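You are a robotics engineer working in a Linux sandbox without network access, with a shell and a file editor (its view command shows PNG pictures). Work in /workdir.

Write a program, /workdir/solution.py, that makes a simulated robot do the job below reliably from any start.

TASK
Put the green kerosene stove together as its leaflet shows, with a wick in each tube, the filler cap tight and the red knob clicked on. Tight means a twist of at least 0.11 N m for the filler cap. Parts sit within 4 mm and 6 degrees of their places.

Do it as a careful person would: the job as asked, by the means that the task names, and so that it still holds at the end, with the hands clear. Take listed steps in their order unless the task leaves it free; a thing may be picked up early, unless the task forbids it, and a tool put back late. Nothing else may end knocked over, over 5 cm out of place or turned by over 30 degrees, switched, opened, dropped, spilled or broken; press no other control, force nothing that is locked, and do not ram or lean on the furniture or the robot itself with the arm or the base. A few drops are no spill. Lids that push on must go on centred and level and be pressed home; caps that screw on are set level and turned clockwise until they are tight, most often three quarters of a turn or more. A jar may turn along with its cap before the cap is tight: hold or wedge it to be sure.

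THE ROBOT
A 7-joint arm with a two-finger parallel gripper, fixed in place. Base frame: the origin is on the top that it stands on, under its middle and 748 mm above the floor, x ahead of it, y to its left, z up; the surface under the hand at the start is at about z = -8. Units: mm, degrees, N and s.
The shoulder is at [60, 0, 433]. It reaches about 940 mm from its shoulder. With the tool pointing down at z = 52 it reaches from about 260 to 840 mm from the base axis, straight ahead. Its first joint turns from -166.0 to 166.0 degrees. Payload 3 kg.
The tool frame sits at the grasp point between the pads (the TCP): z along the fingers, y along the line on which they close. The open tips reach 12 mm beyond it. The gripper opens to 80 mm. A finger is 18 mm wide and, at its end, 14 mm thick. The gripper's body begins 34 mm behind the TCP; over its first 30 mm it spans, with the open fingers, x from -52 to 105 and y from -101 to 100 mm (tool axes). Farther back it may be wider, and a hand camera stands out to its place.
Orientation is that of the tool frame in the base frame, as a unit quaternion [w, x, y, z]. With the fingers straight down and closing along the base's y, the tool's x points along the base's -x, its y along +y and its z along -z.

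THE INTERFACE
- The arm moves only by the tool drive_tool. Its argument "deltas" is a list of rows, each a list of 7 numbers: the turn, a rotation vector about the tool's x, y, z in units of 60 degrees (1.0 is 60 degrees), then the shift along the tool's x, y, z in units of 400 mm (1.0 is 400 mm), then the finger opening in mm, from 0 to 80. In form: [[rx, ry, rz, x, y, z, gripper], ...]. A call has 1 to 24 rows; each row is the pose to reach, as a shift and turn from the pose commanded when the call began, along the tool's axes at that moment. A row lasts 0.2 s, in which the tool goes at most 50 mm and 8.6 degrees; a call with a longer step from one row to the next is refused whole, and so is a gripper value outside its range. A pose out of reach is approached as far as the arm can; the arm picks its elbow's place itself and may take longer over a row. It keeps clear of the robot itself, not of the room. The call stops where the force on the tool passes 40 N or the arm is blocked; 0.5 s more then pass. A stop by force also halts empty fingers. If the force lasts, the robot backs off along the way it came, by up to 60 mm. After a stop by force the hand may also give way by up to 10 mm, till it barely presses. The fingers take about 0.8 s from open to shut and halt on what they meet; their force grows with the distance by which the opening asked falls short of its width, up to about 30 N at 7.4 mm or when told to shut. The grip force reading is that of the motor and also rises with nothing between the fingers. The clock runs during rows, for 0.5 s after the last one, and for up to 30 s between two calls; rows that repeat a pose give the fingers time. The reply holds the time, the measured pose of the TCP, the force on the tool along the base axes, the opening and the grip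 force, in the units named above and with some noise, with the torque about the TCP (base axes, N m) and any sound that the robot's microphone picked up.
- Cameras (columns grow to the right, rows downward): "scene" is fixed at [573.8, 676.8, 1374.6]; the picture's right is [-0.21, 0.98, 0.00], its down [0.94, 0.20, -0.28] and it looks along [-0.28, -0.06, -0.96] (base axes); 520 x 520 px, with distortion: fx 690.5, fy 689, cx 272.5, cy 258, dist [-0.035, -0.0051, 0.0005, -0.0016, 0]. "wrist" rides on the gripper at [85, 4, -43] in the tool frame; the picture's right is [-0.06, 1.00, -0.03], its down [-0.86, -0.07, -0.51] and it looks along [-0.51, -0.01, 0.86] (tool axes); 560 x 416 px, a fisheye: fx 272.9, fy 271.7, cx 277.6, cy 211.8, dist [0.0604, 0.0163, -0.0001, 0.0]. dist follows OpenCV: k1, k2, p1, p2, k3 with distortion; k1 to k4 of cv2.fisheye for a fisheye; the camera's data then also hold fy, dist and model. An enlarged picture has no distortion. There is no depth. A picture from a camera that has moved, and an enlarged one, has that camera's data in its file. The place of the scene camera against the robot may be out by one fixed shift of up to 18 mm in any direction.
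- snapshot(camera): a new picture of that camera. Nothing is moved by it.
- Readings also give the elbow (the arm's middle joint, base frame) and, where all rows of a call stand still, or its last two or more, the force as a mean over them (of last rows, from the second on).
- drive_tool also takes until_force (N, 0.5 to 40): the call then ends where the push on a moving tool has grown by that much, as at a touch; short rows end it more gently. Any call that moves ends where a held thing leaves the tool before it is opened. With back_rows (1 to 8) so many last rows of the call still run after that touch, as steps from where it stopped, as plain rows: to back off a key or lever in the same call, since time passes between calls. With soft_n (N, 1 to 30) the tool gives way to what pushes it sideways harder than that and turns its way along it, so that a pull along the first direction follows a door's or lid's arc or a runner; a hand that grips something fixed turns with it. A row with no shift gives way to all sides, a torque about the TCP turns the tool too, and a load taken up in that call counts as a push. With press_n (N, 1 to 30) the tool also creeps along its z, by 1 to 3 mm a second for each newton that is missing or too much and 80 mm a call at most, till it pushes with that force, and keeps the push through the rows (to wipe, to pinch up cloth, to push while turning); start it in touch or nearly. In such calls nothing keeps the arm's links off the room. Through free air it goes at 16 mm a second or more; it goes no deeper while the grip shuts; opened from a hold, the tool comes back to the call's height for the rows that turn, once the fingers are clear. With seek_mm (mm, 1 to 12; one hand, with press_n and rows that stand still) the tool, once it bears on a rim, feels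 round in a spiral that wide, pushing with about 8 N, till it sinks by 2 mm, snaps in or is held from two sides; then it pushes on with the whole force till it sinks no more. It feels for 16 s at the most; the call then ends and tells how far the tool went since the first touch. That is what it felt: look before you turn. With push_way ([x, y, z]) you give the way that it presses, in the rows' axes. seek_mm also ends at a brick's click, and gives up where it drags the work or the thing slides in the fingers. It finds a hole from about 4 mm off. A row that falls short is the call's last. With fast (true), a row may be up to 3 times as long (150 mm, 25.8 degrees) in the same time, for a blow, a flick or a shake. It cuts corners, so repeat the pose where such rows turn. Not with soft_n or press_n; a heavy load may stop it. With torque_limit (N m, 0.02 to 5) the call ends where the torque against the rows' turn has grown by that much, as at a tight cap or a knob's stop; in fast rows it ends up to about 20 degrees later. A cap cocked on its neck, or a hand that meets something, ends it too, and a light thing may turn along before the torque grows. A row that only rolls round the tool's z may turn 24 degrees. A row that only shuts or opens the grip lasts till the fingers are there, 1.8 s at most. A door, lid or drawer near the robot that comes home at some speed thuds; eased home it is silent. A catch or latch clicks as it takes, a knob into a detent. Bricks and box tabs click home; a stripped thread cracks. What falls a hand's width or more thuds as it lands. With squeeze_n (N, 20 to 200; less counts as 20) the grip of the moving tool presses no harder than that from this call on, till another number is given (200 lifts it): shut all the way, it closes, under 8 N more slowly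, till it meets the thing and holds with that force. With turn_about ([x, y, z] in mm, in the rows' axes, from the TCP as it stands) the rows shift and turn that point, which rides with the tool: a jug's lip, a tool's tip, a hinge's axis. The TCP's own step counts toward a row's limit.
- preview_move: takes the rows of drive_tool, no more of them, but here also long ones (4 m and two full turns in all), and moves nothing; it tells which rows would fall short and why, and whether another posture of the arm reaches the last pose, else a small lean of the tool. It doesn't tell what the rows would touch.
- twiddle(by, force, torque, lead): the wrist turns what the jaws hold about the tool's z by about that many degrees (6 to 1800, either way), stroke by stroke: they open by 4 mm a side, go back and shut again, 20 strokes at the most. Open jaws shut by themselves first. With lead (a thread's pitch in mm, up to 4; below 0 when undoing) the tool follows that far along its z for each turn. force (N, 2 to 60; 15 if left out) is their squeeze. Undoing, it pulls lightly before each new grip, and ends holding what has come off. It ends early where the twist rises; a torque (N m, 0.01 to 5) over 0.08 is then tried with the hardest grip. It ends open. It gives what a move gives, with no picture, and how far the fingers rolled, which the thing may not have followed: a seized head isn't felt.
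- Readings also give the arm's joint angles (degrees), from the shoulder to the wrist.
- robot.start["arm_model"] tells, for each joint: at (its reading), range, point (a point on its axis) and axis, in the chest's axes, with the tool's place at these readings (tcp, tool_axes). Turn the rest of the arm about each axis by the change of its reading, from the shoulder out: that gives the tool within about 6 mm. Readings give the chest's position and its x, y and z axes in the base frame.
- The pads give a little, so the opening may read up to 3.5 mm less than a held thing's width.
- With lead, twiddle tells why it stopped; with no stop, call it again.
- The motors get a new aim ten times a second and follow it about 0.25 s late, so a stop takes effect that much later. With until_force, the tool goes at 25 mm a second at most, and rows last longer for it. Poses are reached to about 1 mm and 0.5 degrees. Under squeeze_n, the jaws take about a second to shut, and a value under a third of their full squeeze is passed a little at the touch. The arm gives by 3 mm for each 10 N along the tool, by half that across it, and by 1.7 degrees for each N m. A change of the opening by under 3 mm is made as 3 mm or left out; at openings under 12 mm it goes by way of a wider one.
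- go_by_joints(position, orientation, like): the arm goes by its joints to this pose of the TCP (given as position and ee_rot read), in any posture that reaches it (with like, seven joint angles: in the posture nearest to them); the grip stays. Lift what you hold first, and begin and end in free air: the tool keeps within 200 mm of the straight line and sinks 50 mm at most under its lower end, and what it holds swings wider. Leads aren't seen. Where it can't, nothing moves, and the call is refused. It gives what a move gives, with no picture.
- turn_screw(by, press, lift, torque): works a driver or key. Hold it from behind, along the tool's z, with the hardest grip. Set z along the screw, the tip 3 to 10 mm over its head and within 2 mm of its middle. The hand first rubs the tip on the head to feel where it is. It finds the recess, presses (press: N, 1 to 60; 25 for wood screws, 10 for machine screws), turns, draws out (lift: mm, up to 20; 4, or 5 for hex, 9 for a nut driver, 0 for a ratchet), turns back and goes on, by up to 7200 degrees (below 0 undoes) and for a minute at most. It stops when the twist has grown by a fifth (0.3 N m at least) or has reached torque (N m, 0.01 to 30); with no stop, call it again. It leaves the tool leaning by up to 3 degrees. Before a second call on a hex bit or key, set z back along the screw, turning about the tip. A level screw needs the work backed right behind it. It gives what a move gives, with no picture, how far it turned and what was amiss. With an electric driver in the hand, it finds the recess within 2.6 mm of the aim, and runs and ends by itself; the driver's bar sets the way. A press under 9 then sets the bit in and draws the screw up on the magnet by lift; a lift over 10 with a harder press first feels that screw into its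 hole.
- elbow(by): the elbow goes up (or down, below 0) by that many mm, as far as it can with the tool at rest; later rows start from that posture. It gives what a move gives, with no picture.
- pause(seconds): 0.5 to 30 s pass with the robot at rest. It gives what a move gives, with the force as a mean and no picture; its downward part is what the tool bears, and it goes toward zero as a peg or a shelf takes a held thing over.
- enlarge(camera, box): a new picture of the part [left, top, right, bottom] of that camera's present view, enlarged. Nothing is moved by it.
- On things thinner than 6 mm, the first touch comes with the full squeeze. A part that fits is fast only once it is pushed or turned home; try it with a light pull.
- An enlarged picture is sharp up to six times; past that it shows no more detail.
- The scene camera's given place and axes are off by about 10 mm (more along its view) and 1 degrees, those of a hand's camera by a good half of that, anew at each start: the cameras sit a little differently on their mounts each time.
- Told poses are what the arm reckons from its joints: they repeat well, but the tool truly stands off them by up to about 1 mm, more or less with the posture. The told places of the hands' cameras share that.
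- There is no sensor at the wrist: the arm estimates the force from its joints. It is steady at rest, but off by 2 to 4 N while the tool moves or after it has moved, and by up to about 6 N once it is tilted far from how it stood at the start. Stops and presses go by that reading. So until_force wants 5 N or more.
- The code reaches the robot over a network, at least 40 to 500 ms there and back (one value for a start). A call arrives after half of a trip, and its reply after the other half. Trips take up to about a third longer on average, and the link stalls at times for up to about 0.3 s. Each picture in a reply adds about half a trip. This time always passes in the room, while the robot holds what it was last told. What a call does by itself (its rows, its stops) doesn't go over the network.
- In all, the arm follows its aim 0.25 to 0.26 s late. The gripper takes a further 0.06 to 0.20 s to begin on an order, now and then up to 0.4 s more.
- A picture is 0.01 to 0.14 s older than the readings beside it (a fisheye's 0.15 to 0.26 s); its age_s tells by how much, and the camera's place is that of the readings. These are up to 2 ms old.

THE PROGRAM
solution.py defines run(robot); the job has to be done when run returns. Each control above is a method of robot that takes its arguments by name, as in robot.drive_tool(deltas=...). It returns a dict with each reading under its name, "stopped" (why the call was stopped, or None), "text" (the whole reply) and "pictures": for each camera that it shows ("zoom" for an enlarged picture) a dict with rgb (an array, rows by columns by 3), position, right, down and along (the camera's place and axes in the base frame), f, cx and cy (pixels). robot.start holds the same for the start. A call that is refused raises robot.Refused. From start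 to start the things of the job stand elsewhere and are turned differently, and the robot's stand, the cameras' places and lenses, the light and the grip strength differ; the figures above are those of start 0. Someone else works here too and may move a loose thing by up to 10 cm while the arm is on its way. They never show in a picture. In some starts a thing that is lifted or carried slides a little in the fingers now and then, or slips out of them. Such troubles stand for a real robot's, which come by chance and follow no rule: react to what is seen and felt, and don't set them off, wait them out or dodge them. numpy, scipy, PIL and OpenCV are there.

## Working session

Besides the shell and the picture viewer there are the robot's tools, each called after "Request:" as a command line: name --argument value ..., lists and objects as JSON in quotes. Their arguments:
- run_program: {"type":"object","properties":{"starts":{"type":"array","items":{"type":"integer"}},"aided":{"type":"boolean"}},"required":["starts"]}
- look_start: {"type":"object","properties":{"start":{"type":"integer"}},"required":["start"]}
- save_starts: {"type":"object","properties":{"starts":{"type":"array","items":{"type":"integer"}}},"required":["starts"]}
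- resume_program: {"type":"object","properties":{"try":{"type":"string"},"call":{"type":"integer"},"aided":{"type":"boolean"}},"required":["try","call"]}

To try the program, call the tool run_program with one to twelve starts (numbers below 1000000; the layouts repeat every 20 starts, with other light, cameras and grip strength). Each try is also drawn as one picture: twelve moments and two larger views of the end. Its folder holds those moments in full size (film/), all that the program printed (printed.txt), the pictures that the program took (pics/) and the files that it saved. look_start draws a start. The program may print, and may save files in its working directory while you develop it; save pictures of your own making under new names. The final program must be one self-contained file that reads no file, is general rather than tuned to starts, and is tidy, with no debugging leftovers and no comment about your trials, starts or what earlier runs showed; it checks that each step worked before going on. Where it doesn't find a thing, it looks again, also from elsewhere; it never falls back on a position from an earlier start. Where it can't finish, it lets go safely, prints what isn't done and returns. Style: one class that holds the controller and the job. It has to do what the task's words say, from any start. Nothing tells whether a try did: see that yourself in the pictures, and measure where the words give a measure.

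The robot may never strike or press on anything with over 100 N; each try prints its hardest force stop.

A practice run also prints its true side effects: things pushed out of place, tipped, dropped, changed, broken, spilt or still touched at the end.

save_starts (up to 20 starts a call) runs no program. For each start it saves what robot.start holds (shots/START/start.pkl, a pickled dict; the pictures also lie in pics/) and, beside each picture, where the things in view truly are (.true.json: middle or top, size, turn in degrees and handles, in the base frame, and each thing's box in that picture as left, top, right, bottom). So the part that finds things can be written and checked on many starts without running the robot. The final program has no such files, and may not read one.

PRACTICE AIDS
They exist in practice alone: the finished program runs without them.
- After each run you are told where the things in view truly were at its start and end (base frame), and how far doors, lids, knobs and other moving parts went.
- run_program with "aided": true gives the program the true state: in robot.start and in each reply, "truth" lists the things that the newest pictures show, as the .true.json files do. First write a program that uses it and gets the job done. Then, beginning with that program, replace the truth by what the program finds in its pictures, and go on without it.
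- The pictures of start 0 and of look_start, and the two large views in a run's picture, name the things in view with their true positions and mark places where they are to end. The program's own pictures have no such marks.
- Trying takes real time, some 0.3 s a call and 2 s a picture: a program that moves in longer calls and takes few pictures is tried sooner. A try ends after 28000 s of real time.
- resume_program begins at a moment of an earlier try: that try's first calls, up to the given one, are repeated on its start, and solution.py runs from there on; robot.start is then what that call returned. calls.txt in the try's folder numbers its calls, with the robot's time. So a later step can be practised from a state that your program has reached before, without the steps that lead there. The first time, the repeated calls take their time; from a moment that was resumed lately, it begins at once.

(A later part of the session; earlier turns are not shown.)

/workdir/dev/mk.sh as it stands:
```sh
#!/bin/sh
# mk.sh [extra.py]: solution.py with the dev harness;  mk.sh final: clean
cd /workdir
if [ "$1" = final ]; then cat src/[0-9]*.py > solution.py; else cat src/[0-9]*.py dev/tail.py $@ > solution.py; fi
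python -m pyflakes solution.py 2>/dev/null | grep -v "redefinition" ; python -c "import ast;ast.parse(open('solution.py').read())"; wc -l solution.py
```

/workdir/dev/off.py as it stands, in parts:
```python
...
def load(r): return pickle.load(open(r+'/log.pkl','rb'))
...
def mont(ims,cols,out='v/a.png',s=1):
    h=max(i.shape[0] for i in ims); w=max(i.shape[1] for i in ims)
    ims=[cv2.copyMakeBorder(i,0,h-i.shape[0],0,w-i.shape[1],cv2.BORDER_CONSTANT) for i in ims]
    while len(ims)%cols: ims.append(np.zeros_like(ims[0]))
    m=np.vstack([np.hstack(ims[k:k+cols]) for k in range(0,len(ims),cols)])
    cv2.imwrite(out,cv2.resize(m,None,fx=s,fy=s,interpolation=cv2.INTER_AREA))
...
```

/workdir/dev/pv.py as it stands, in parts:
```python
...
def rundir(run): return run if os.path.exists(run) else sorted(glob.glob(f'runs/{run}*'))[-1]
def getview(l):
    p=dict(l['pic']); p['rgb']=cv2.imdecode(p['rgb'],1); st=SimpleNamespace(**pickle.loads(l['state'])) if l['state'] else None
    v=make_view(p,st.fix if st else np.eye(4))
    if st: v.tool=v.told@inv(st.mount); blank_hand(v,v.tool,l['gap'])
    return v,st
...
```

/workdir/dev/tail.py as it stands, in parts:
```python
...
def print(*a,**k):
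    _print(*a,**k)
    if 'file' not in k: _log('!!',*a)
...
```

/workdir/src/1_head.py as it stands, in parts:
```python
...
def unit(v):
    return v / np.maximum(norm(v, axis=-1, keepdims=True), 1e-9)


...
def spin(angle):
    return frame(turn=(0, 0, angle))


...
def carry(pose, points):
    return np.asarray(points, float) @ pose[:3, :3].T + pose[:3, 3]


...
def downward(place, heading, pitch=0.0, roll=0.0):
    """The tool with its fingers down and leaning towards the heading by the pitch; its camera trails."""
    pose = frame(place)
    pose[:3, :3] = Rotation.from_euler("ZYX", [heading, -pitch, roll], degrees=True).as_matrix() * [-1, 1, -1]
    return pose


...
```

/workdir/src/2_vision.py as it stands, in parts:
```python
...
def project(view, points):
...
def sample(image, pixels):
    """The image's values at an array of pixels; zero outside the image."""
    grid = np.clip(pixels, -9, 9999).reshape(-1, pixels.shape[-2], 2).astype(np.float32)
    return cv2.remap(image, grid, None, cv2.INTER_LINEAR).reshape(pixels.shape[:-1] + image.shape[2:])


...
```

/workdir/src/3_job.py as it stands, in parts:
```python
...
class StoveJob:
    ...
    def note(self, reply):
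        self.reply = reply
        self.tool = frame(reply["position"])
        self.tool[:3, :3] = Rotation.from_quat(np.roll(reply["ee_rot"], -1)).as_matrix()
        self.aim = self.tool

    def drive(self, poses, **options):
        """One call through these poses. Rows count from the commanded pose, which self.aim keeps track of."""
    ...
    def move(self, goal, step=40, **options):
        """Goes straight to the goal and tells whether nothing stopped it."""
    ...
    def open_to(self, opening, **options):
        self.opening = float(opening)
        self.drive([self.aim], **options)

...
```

```bash
cd /workdir && cut -c1-250 runs/015_start24/dev.txt
```

```text
2 t194  twiddle [180.5 496.7  76.5] h-156 F [-2.4  0.   0.4] Mz 0.12 g 41.9 0.0 el637,-21 j70,37,4,-120 fingers rolled: 60.0 strokes: 1
3 t201  twiddle [180.4 496.9  76.2] h144 F [ 0.7 -1.3  3.2] Mz -0.07 g 41.9 0.2 el638,-12 j73,37,3,-63 fingers rolled: 60.0 strokes: 1
4 t203   [180.4 496.5  76.1] h-160 F [-1.4  0.3  0.6] Mz 0.19 g 41.9 0.0 el634,-53 j61,38,11,-103
5 t211  twiddle [180.4 496.6  75.8] h110 F [-0.6 -1.1  2.9] Mz 0.04 g 41.7 0.0 el637,-22 j70,37,4,-25 fingers rolled: 90.0 strokes: 2
6 t218  twiddle [180.5 496.6  75.6] h65 F [ 0.2 -0.3  1.5] Mz 0.1 g 41.5 0.1 el638,-1 j76,37,0,12 fingers rolled: 45.0 strokes: 1
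7 t219   [180.2 496.5  75.6] h40 F [-1.3 -0.4  2.1] Mz 0.01 g 41.5 0.1 el637,15 j81,37,-3,30
8 t226  twiddle [180.4 496.6  75.2] h-20 F [-1.9  0.   1.8] Mz 0.01 g 41.3 0.1 el634,49 j91,38,-10,77 fingers rolled: 60.0 strokes: 1
9 t231   [180.2 496.4  75.1] h152 F [-1.2  0.5  1.5] Mz 0.0 g 41.3 0.0 el629,-71 j56,39,16,-49
10 t234   [180.3 496.7  75.1] h-130 F [-0.9  0.   1.7] Mz 0.0 g 41.3 0.1 el614,-123 j41,43,28,-116
11 t242  twiddle [179.8 496.   74.5] h115 F [-3.2 -0.4  0.9] Mz 0.02 g 41.9 0.2 el631,-62 j59,38,13,-16 fingers rolled: 115.0 strokes: 2
12 t247   [179.7 496.1  74.5] h-130 F [-1.8 -1.1  0.3] Mz 0.03 g 41.9 0.1 el607,-139 j37,45,32,-114
13 t255  twiddle [180.4 496.2  73.6] h100 F [-0.2  0.   1.5] Mz 0.26 g 41.7 0.0 el630,-62 j58,38,13,-1 fingers rolled: 130.0 strokes: 2
14 t257   [180.5 496.3  74. ] h150 F [-0.9  0.6 -0.1] Mz 0.2 g 41.9 0.1 el622,-97 j48,41,22,-41
15 t264  twiddle [180.8 496.6  73.6] h90 F [-1.4  0.1  1.1] Mz 0.08 g 41.6 0.0 el631,-56 j60,38,12,7 fingers rolled: 60.0 strokes: 1
16 t267   [180.7 496.1  73.4] h150 F [-0.3 -1.   0.6] Mz 0.1 g 41.6 0.0 el622,-96 j49,41,22,-40
17 t280  twiddle [180.8 495.3  73.3] h134 F [-1.  -2.4  0.2] Mz 0.0 g 42.2 0.0 el625,-87 j51,40,19,-28 fingers rolled: 11.0 strokes: 2 stopped: the twist at the wrist rose to the torque asked for
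18 t281   [180.5 495.5  73.3] h150 F [-0.2  1.6  2.1] Mz 0.19 g 42.2 0.1 el621,-99 j48,41,22,-41
19 t294  twiddle [180.9 495.   73. ] h131 F [0.1 0.1 2.7] Mz 0.09 g 42.1 0.0 el625,-87 j51,40,19,-26 fingers rolled: 17.0 strokes: 2 stopped: the twist at the wrist rose to the torque asked for
real 123.58880233764648 cpu 0.451015964
```

```bash
cd /workdir
tail -3 runs/015_start24/calls.txt | cut -c1-150; cat > dev/x2.py <<'E'
def _main(j):
    j.opening=38
    j.move(downward(j.aim[:3,3],170))
    for a in (0,3,3,5,5,8,8,8,8,12,12):
        j.open_to(0)
        if a: j.drive([j.aim@spin(a*k/3) for k in (1,2,3)])
        j.note(j.robot.pause(seconds=1))
        j.open_to(38)
E
dev/mk.sh dev/x2.py
```

```text
122 279.7 s twiddle
123 281.2 s drive_tool
124 294.2 s twiddle
1074 solution.py
```

Request:
resume_program --try "015_start24" --call 124

```text
start 24: the program ran to its end; ended at 353 s after 45 calls; force stops 1, the hardest at 40 N; side effects: none; picture: runs/016_start24/film.png
truly, at the start (base frame, mm): stove tank middle [118.0, 447.0, 48.0], turned 129.0 degrees; stove wick middle [222.0, 583.0, 24.0], turned 50.0 degrees; stove wick middle [195.0, 555.0, 24.0], turned 178.0 degrees; stove wick middle [195.0, 610.0, 24.0], turned -41.0 degrees; stove wick middle [167.0, 582.0, 24.0], turned -174.0 degrees; stove wick middle [167.0, 638.0, 24.0], turned -155.0 degrees; stove wick middle [139.0, 610.0, 24.0], turned -169.0 degrees; inner flame sleeve middle [37.0, 722.0, 33.0], turned 31.0 degrees; outer flame sleeve middle [-132.0, 699.0, 40.0], turned 107.0 degrees; flame spreader middle [421.0, 326.0, 7.0], turned 113.0 degrees; heat shield middle [288.0, 224.0, 47.0], turned 129.0 degrees; pot stand middle [-20.0, 600.0, 60.0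], turned 160.0 degrees; filler cap middle [545.0, 226.0, 1.0], turned 22.0 degrees; wick knob middle [289.0, 477.0, 2.0], turned 35.0 degrees; plunger middle [348.0, 85.0, 53.0], turned -177.0 degrees; wick holder middle [181.0, 596.0, 6.0], turned 135.0 degrees
truly, at the end (base frame, mm): stove tank middle [118.0, 446.0, 48.0], turned 128.0 degrees; stove wick middle [222.0, 583.0, 24.0], turned 50.0 degrees; stove wick middle [195.0, 555.0, 24.0], turned 178.0 degrees; stove wick middle [195.0, 610.0, 24.0], turned -41.0 degrees; stove wick middle [167.0, 582.0, 24.0], turned -174.0 degrees; stove wick middle [167.0, 638.0, 24.0], turned -155.0 degrees; stove wick middle [139.0, 610.0, 24.0], turned -169.0 degrees; inner flame sleeve middle [37.0, 722.0, 33.0], turned 31.0 degrees; outer flame sleeve middle [-132.0, 699.0, 40.0], turned 107.0 degrees; flame spreader middle [421.0, 326.0, 7.0], turned 113.0 degrees; heat shield middle [288.0, 224.0, 47.0], turned 129.0 degrees; pot stand middle [-20.0, 600.0, 60.0], turned 160.0 degrees; filler cap middle [181.0, 495.0, 60.0], turned 145.0 degrees; wick knob middle [289.0, 477.0, 2.0], turned 35.0 degrees; wick holder middle [181.0, 596.0, 6.0], turned 135.0 degrees; stove leaflet middle [-169.0, 401.0, 122.0], turned 131.0 degrees
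```

```bash
cd /workdir && cut -c1-100 runs/016_start24/dev.txt
```

```text
2 t297   [180.4 495.1  73.3] h170 F [ 0.  -2.   2.2] Mz -0.07 g 38.1 0.0 el617,-113 j44,42,26,-58
3 t298 open_to  [180.3 494.9  73.2] h170 F [-0.1 -2.6  1.9] Mz -0.07 g 26.3 29.0 el617,-112 j44,42,2
4 t299  pause [180.3 494.9  73.2] h170 F [-0.2 -2.9  1.9] Mz -0.07 g 26.3 29.2 el617,-112 j44,42,26,
5 t300 open_to  [180.3 495.   73.2] h170 F [ 0.  -2.   1.9] Mz -0.06 g 38.2 0.0 el617,-112 j44,42,26
6 t302 open_to  [180.3 494.9  73.2] h170 F [ 0.  -2.2  1.9] Mz -0.06 g 26.3 29.3 el617,-112 j44,42,2
7 t303   [180.2 495.2  73.3] h167 F [ 0.1 -1.8  3.1] Mz -0.04 g 26.1 29.5 el617,-111 j45,42,25,-55
8 t305  pause [180.2 495.2  73.3] h167 F [-0.5 -1.6  3.2] Mz -0.12 g 26.1 29.5 el617,-111 j45,42,25,
9 t306 open_to  [180.2 495.2  73.2] h167 F [ 0.  -1.6  3. ] Mz -0.11 g 38.1 0.1 el617,-111 j45,42,25
10 t307 open_to  [180.2 495.2  73.2] h167 F [ 0.  -1.8  3.1] Mz -0.1 g 26.1 28.6 el617,-111 j45,42,2
11 t308   [180.  495.3  73.2] h164 F [-1.6 -1.   2. ] Mz 0.03 g 26.1 29.3 el618,-109 j45,42,24,-53
12 t310  pause [180.  495.3  73.2] h164 F [-2.  -1.   1.9] Mz 0.0 g 26.1 29.0 el618,-109 j45,42,25,-
13 t311 open_to  [180.5 495.3  73.2] h164 F [-1.7 -1.2  1.7] Mz -0.09 g 38.1 0.0 el618,-109 j45,42,2
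14 t312 open_to  [180.4 495.3  73.2] h164 F [-2.2 -1.5  1.2] Mz -0.09 g 26.1 29.4 el618,-109 j45,42,
15 t314   [180.6 495.2  73.2] h160 F [-0.9 -0.7 -0.1] Mz 0.25 g 26.1 29.0 el619,-106 j46,42,24,-49
16 t316  pause [180.6 495.2  73.2] h160 F [-0.7 -1.  -0.2] Mz 0.23 g 26.1 28.9 el619,-106 j46,42,24,
17 t316 open_to  [180.5 495.   73.2] h159 F [-1.1 -0.3  0.1] Mz 0.04 g 33.1 0.1 el619,-107 j46,42,24
18 t317 open_to  [180.6 495.2  73.3] h159 F [-1.   0.1  0.2] Mz 0.03 g 26.1 28.9 el619,-107 j46,42,2
19 t319   [180.2 495.3  73.3] h155 F [-1.8  0.8  2.1] Mz 0.41 g 26.4 28.6 el620,-103 j47,41,23,-45
20 t320  pause [180.2 495.3  73.3] h155 F [-2.9  1.1  2.2] Mz 0.29 g 26.4 28.6 el620,-103 j47,41,23,
21 t321 open_to  [180.6 495.2  73.2] h155 F [-1.7 -0.2  2.3] Mz 0.03 g 38.4 0.0 el620,-103 j47,41,23
22 t322 open_to  [180.5 495.2  73.2] h155 F [-1.7 -0.2  2.5] Mz 0.04 g 26.5 29.5 el620,-103 j47,41,2
23 t324   [180.6 495.2  73.2] h147 F [-1.7 -0.4  0.6] Mz 0.18 g 26.9 29.5 el622,-98 j48,41,22,-38
24 t325  pause [180.6 495.2  73.2] h147 F [-1.4 -0.7  0.8] Mz 0.17 g 26.9 29.3 el622,-98 j48,41,22,-
25 t326 open_to  [180.6 495.2  73.2] h147 F [-1.1 -0.6  1. ] Mz -0.03 g 38.0 0.0 el622,-98 j48,41,22
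26 t328 open_to  [180.6 495.2  73.2] h147 F [-1.2 -0.2  0.8] Mz -0.03 g 26.9 28.5 el622,-98 j48,41,2
27 t329   [180.7 495.2  73.2] h139 F [0.1 0.8 2.1] Mz 0.07 g 26.7 28.8 el623,-93 j50,40,20,-31
28 t330  pause [180.7 495.2  73.2] h139 F [1.1 0.1 1.9] Mz 0.06 g 26.7 28.9 el623,-93 j50,40,20,-31
29 t332 open_to  [180.5 495.2  73.2] h139 F [-0.2  1.2  1.8] Mz -0.05 g 37.7 0.1 el623,-93 j50,40,20
30 t333 open_to  [180.6 495.2  73.2] h139 F [0.1 1.2 1.8] Mz -0.05 g 26.7 29.3 el623,-93 j50,40,20,-
31 t334   [180.2 495.7  73.2] h131 F [0.4 2.4 1.3] Mz 0.11 g 26.3 28.5 el625,-88 j51,40,19,-24
32 t336  pause [180.2 495.7  73.2] h131 F [0.5 2.4 1.4] Mz 0.11 g 26.3 29.6 el625,-88 j51,40,19,-24
33 t337 open_to  [180.6 494.9  73.4] h131 F [-1.1  2.8  0.8] Mz 0.05 g 38.2 0.0 el625,-87 j51,40,19,
34 t338 open_to  [181.  494.9  73.3] h131 F [-0.8  3.   0.8] Mz 0.04 g 26.1 28.9 el625,-87 j51,40,19
35 t339   [180.7 495.1  73.3] h123 F [0.2 2.  1. ] Mz 0.3 g 26.3 29.0 el626,-82 j53,40,18,-18
36 t341  pause [180.7 495.1  73.3] h123 F [0.2 1.1 1.2] Mz 0.27 g 26.3 29.1 el626,-82 j53,40,18,-18
37 t342 open_to  [180.7 495.1  73.2] h123 F [-0.8  0.8  1.8] Mz -0.04 g 38.2 0.0 el626,-81 j53,40,18
38 t343 open_to  [180.7 495.2  73.3] h123 F [-0.7  0.8  1.8] Mz -0.03 g 26.3 29.4 el626,-81 j53,40,1
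39 t344   [180.9 495.   73.2] h111 F [-1.  -1.1  0.9] Mz 0.36 g 26.7 28.9 el628,-73 j55,39,16,-8
40 t346  pause [180.8 495.   73.2] h111 F [-1.4 -1.2  1. ] Mz 0.32 g 26.7 28.9 el628,-73 j55,39,16,-
41 t348 open_to  [180.8 495.   73.2] h111 F [-1.2 -0.9  1.1] Mz 0.13 g 37.6 0.0 el628,-72 j55,39,16,
42 t349 open_to  [180.9 495.   73.2] h111 F [-1.2 -0.8  1.1] Mz 0.13 g 26.7 29.2 el628,-72 j55,39,16
43 t350   [180.8 495.   73.2] h99 F [-0.6  0.5  0.9] Mz 0.23 g 26.7 28.9 el630,-65 j58,39,14,1
44 t352  pause [180.9 495.1  73.2] h99 F [-0.6  0.5  1. ] Mz 0.19 g 26.7 29.2 el630,-65 j58,39,14,1
45 t353 open_to  [180.9 495.   73.2] h98 F [-1.7  0.   1. ] Mz 0.04 g 37.7 0.0 el630,-64 j58,39,14,2
real 73.27483487129211 cpu 0.456522581
```

```bash
cd /workdir && sed -n 16p runs/016_start24/dev.txt; grep -n "passed its limit" runs/013_start*/dev.txt | cut -c1-130
cat > dev/t_w.py <<'E'
from pv import *
rows=[]
for run in ('013_start24','013_start21','013_start30'):
    L=load(rundir(run))['pics']; prev=''
    for i,l in enumerate(L):
        if 'line_up' in l['who'] and 'confirm' in prev:
            v,st=getview(l)
            if st.load.kind=='wick':
                P=v.tool@st.load.held; s=st.scale
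                eye=carry(inv(P),v.pose[:3,3]); d=unit(eye[:2])
                z=np.arange(-6,66,0.1)
                pts=np.stack([np.c_[np.tile(5.3*d+k*np.array([-d[1],d[0]]),(len(z),1)),z]*s for k in(-.7,0,.7)])
                prof=sample(v.image,project(v,carry(P,pts))).mean(0); g=norm(np.gradient(prof,axis=0),axis=1)*10
                pk=[(round(z[k],1),int(g[k])) for k in range(1,len(z)-1) if g[k]>=g[max(0,k-5):k+6].max() and g[k]>7]
                print(run,i,st.load.held[:3,3],pk)
                pts=np.array([[np.r_[5.3*d+k*np.array([-d[1],d[0]]),zz]*s for k in np.arange(-8,8,.1)] for zz in z[::-1]])
                rows.append(np.clip(sample(v.image,project(v,carry(P,pts)))*1.5,0,255).astype(np.uint8)[...,::-1].copy())
        prev=l['who']
mont(rows,len(rows))
E
python dev/t_w.py | sed 's/np.float64//g'
```

```text
17 t316 open_to  [180.5 495.   73.2] h159 F [-1.1 -0.3  0.1] Mz 0.04 g 33.1 0.1 el619,-107 j46,42,24,-49 stopped in row 1: the force on the tool passed its limit at 
runs/013_start24/dev.txt:149:125 t260 feel<place  [ 43.4 476.6  81.1] h-152 F [0.7 1.3 1.5] Mz 0.1 g 24.1 29.1 el652 stopped in ro
013_start24 54 [ 0.57  0.   46.96] [((-3.7), 45), ((2.2), 69), ((16.6), 44), ((36.6), 10), ((38.4), 10), ((40.2), 10), ((58.0), 148), ((60.5), 25), ((62.4), 37)]
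013_start24 59 [ 0.24  0.   47.76] [((-3.6), 34), ((1.8), 48), ((16.2), 52), ((38.1), 12), ((40.1), 9), ((53.1), 41), ((54.3), 20), ((58.7), 91), ((59.6), 75), ((61.6), 65), ((64.0), 77)]
013_start24 64 [-0.75  0.   48.06] [((1.5), 31), ((16.0), 43), ((34.8), 8), ((37.5), 9), ((39.2), 12), ((40.8), 10), ((42.5), 7), ((53.1), 44), ((54.5), 21), ((56.7), 11), ((58.1), 149), ((59.3), 192), ((62.5), 114), ((64.1), 8)]
013_start24 69 [ 0.07  0.   47.96] [((-3.9), 13), ((1.4), 27), ((16.2), 29), ((39.4), 9), ((41.6), 7), ((48.9), 7), ((53.2), 19), ((54.3), 14), ((58.0), 146), ((59.9), 65)]
013_start24 74 [ 0.03  0.   47.56] [((1.4), 33), ((15.8), 59), ((34.7), 7), ((42.5), 7), ((53.0), 27), ((54.3), 18), ((57.8), 145)]
013_start24 79 [ 0.35 -0.   47.26] [((-3.9), 23), ((-3.2), 25), ((1.5), 35), ((15.7), 37), ((38.1), 8), ((53.0), 24), ((54.6), 12), ((57.7), 9), ((59.3), 17), ((60.7), 69), ((63.1), 95), ((64.9), 43)]
013_start21 52 [-0.16 -0.   50.59] [((-0.0), 59), ((15.1), 27), ((36.7), 8), ((51.0), 7), ((52.2), 51), ((53.6), 282), ((57.7), 318), ((61.7), 98)]
013_start21 57 [ 0.16  0.   51.29] [((1.5), 30), ((16.0), 42), ((40.3), 7), ((45.5), 8), ((46.9), 8), ((53.4), 46), ((55.0), 271), ((57.1), 14), ((59.0), 146), ((61.2), 71)]
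013_start30 44 [-0.09  0.   46.51] [((1.2), 62), ((15.9), 58), ((38.9), 7), ((52.7), 9), ((54.2), 48), ((55.3), 11), ((58.1), 147), ((60.5), 16), ((64.3), 45), ((65.0), 47), ((65.7), 49)]
```

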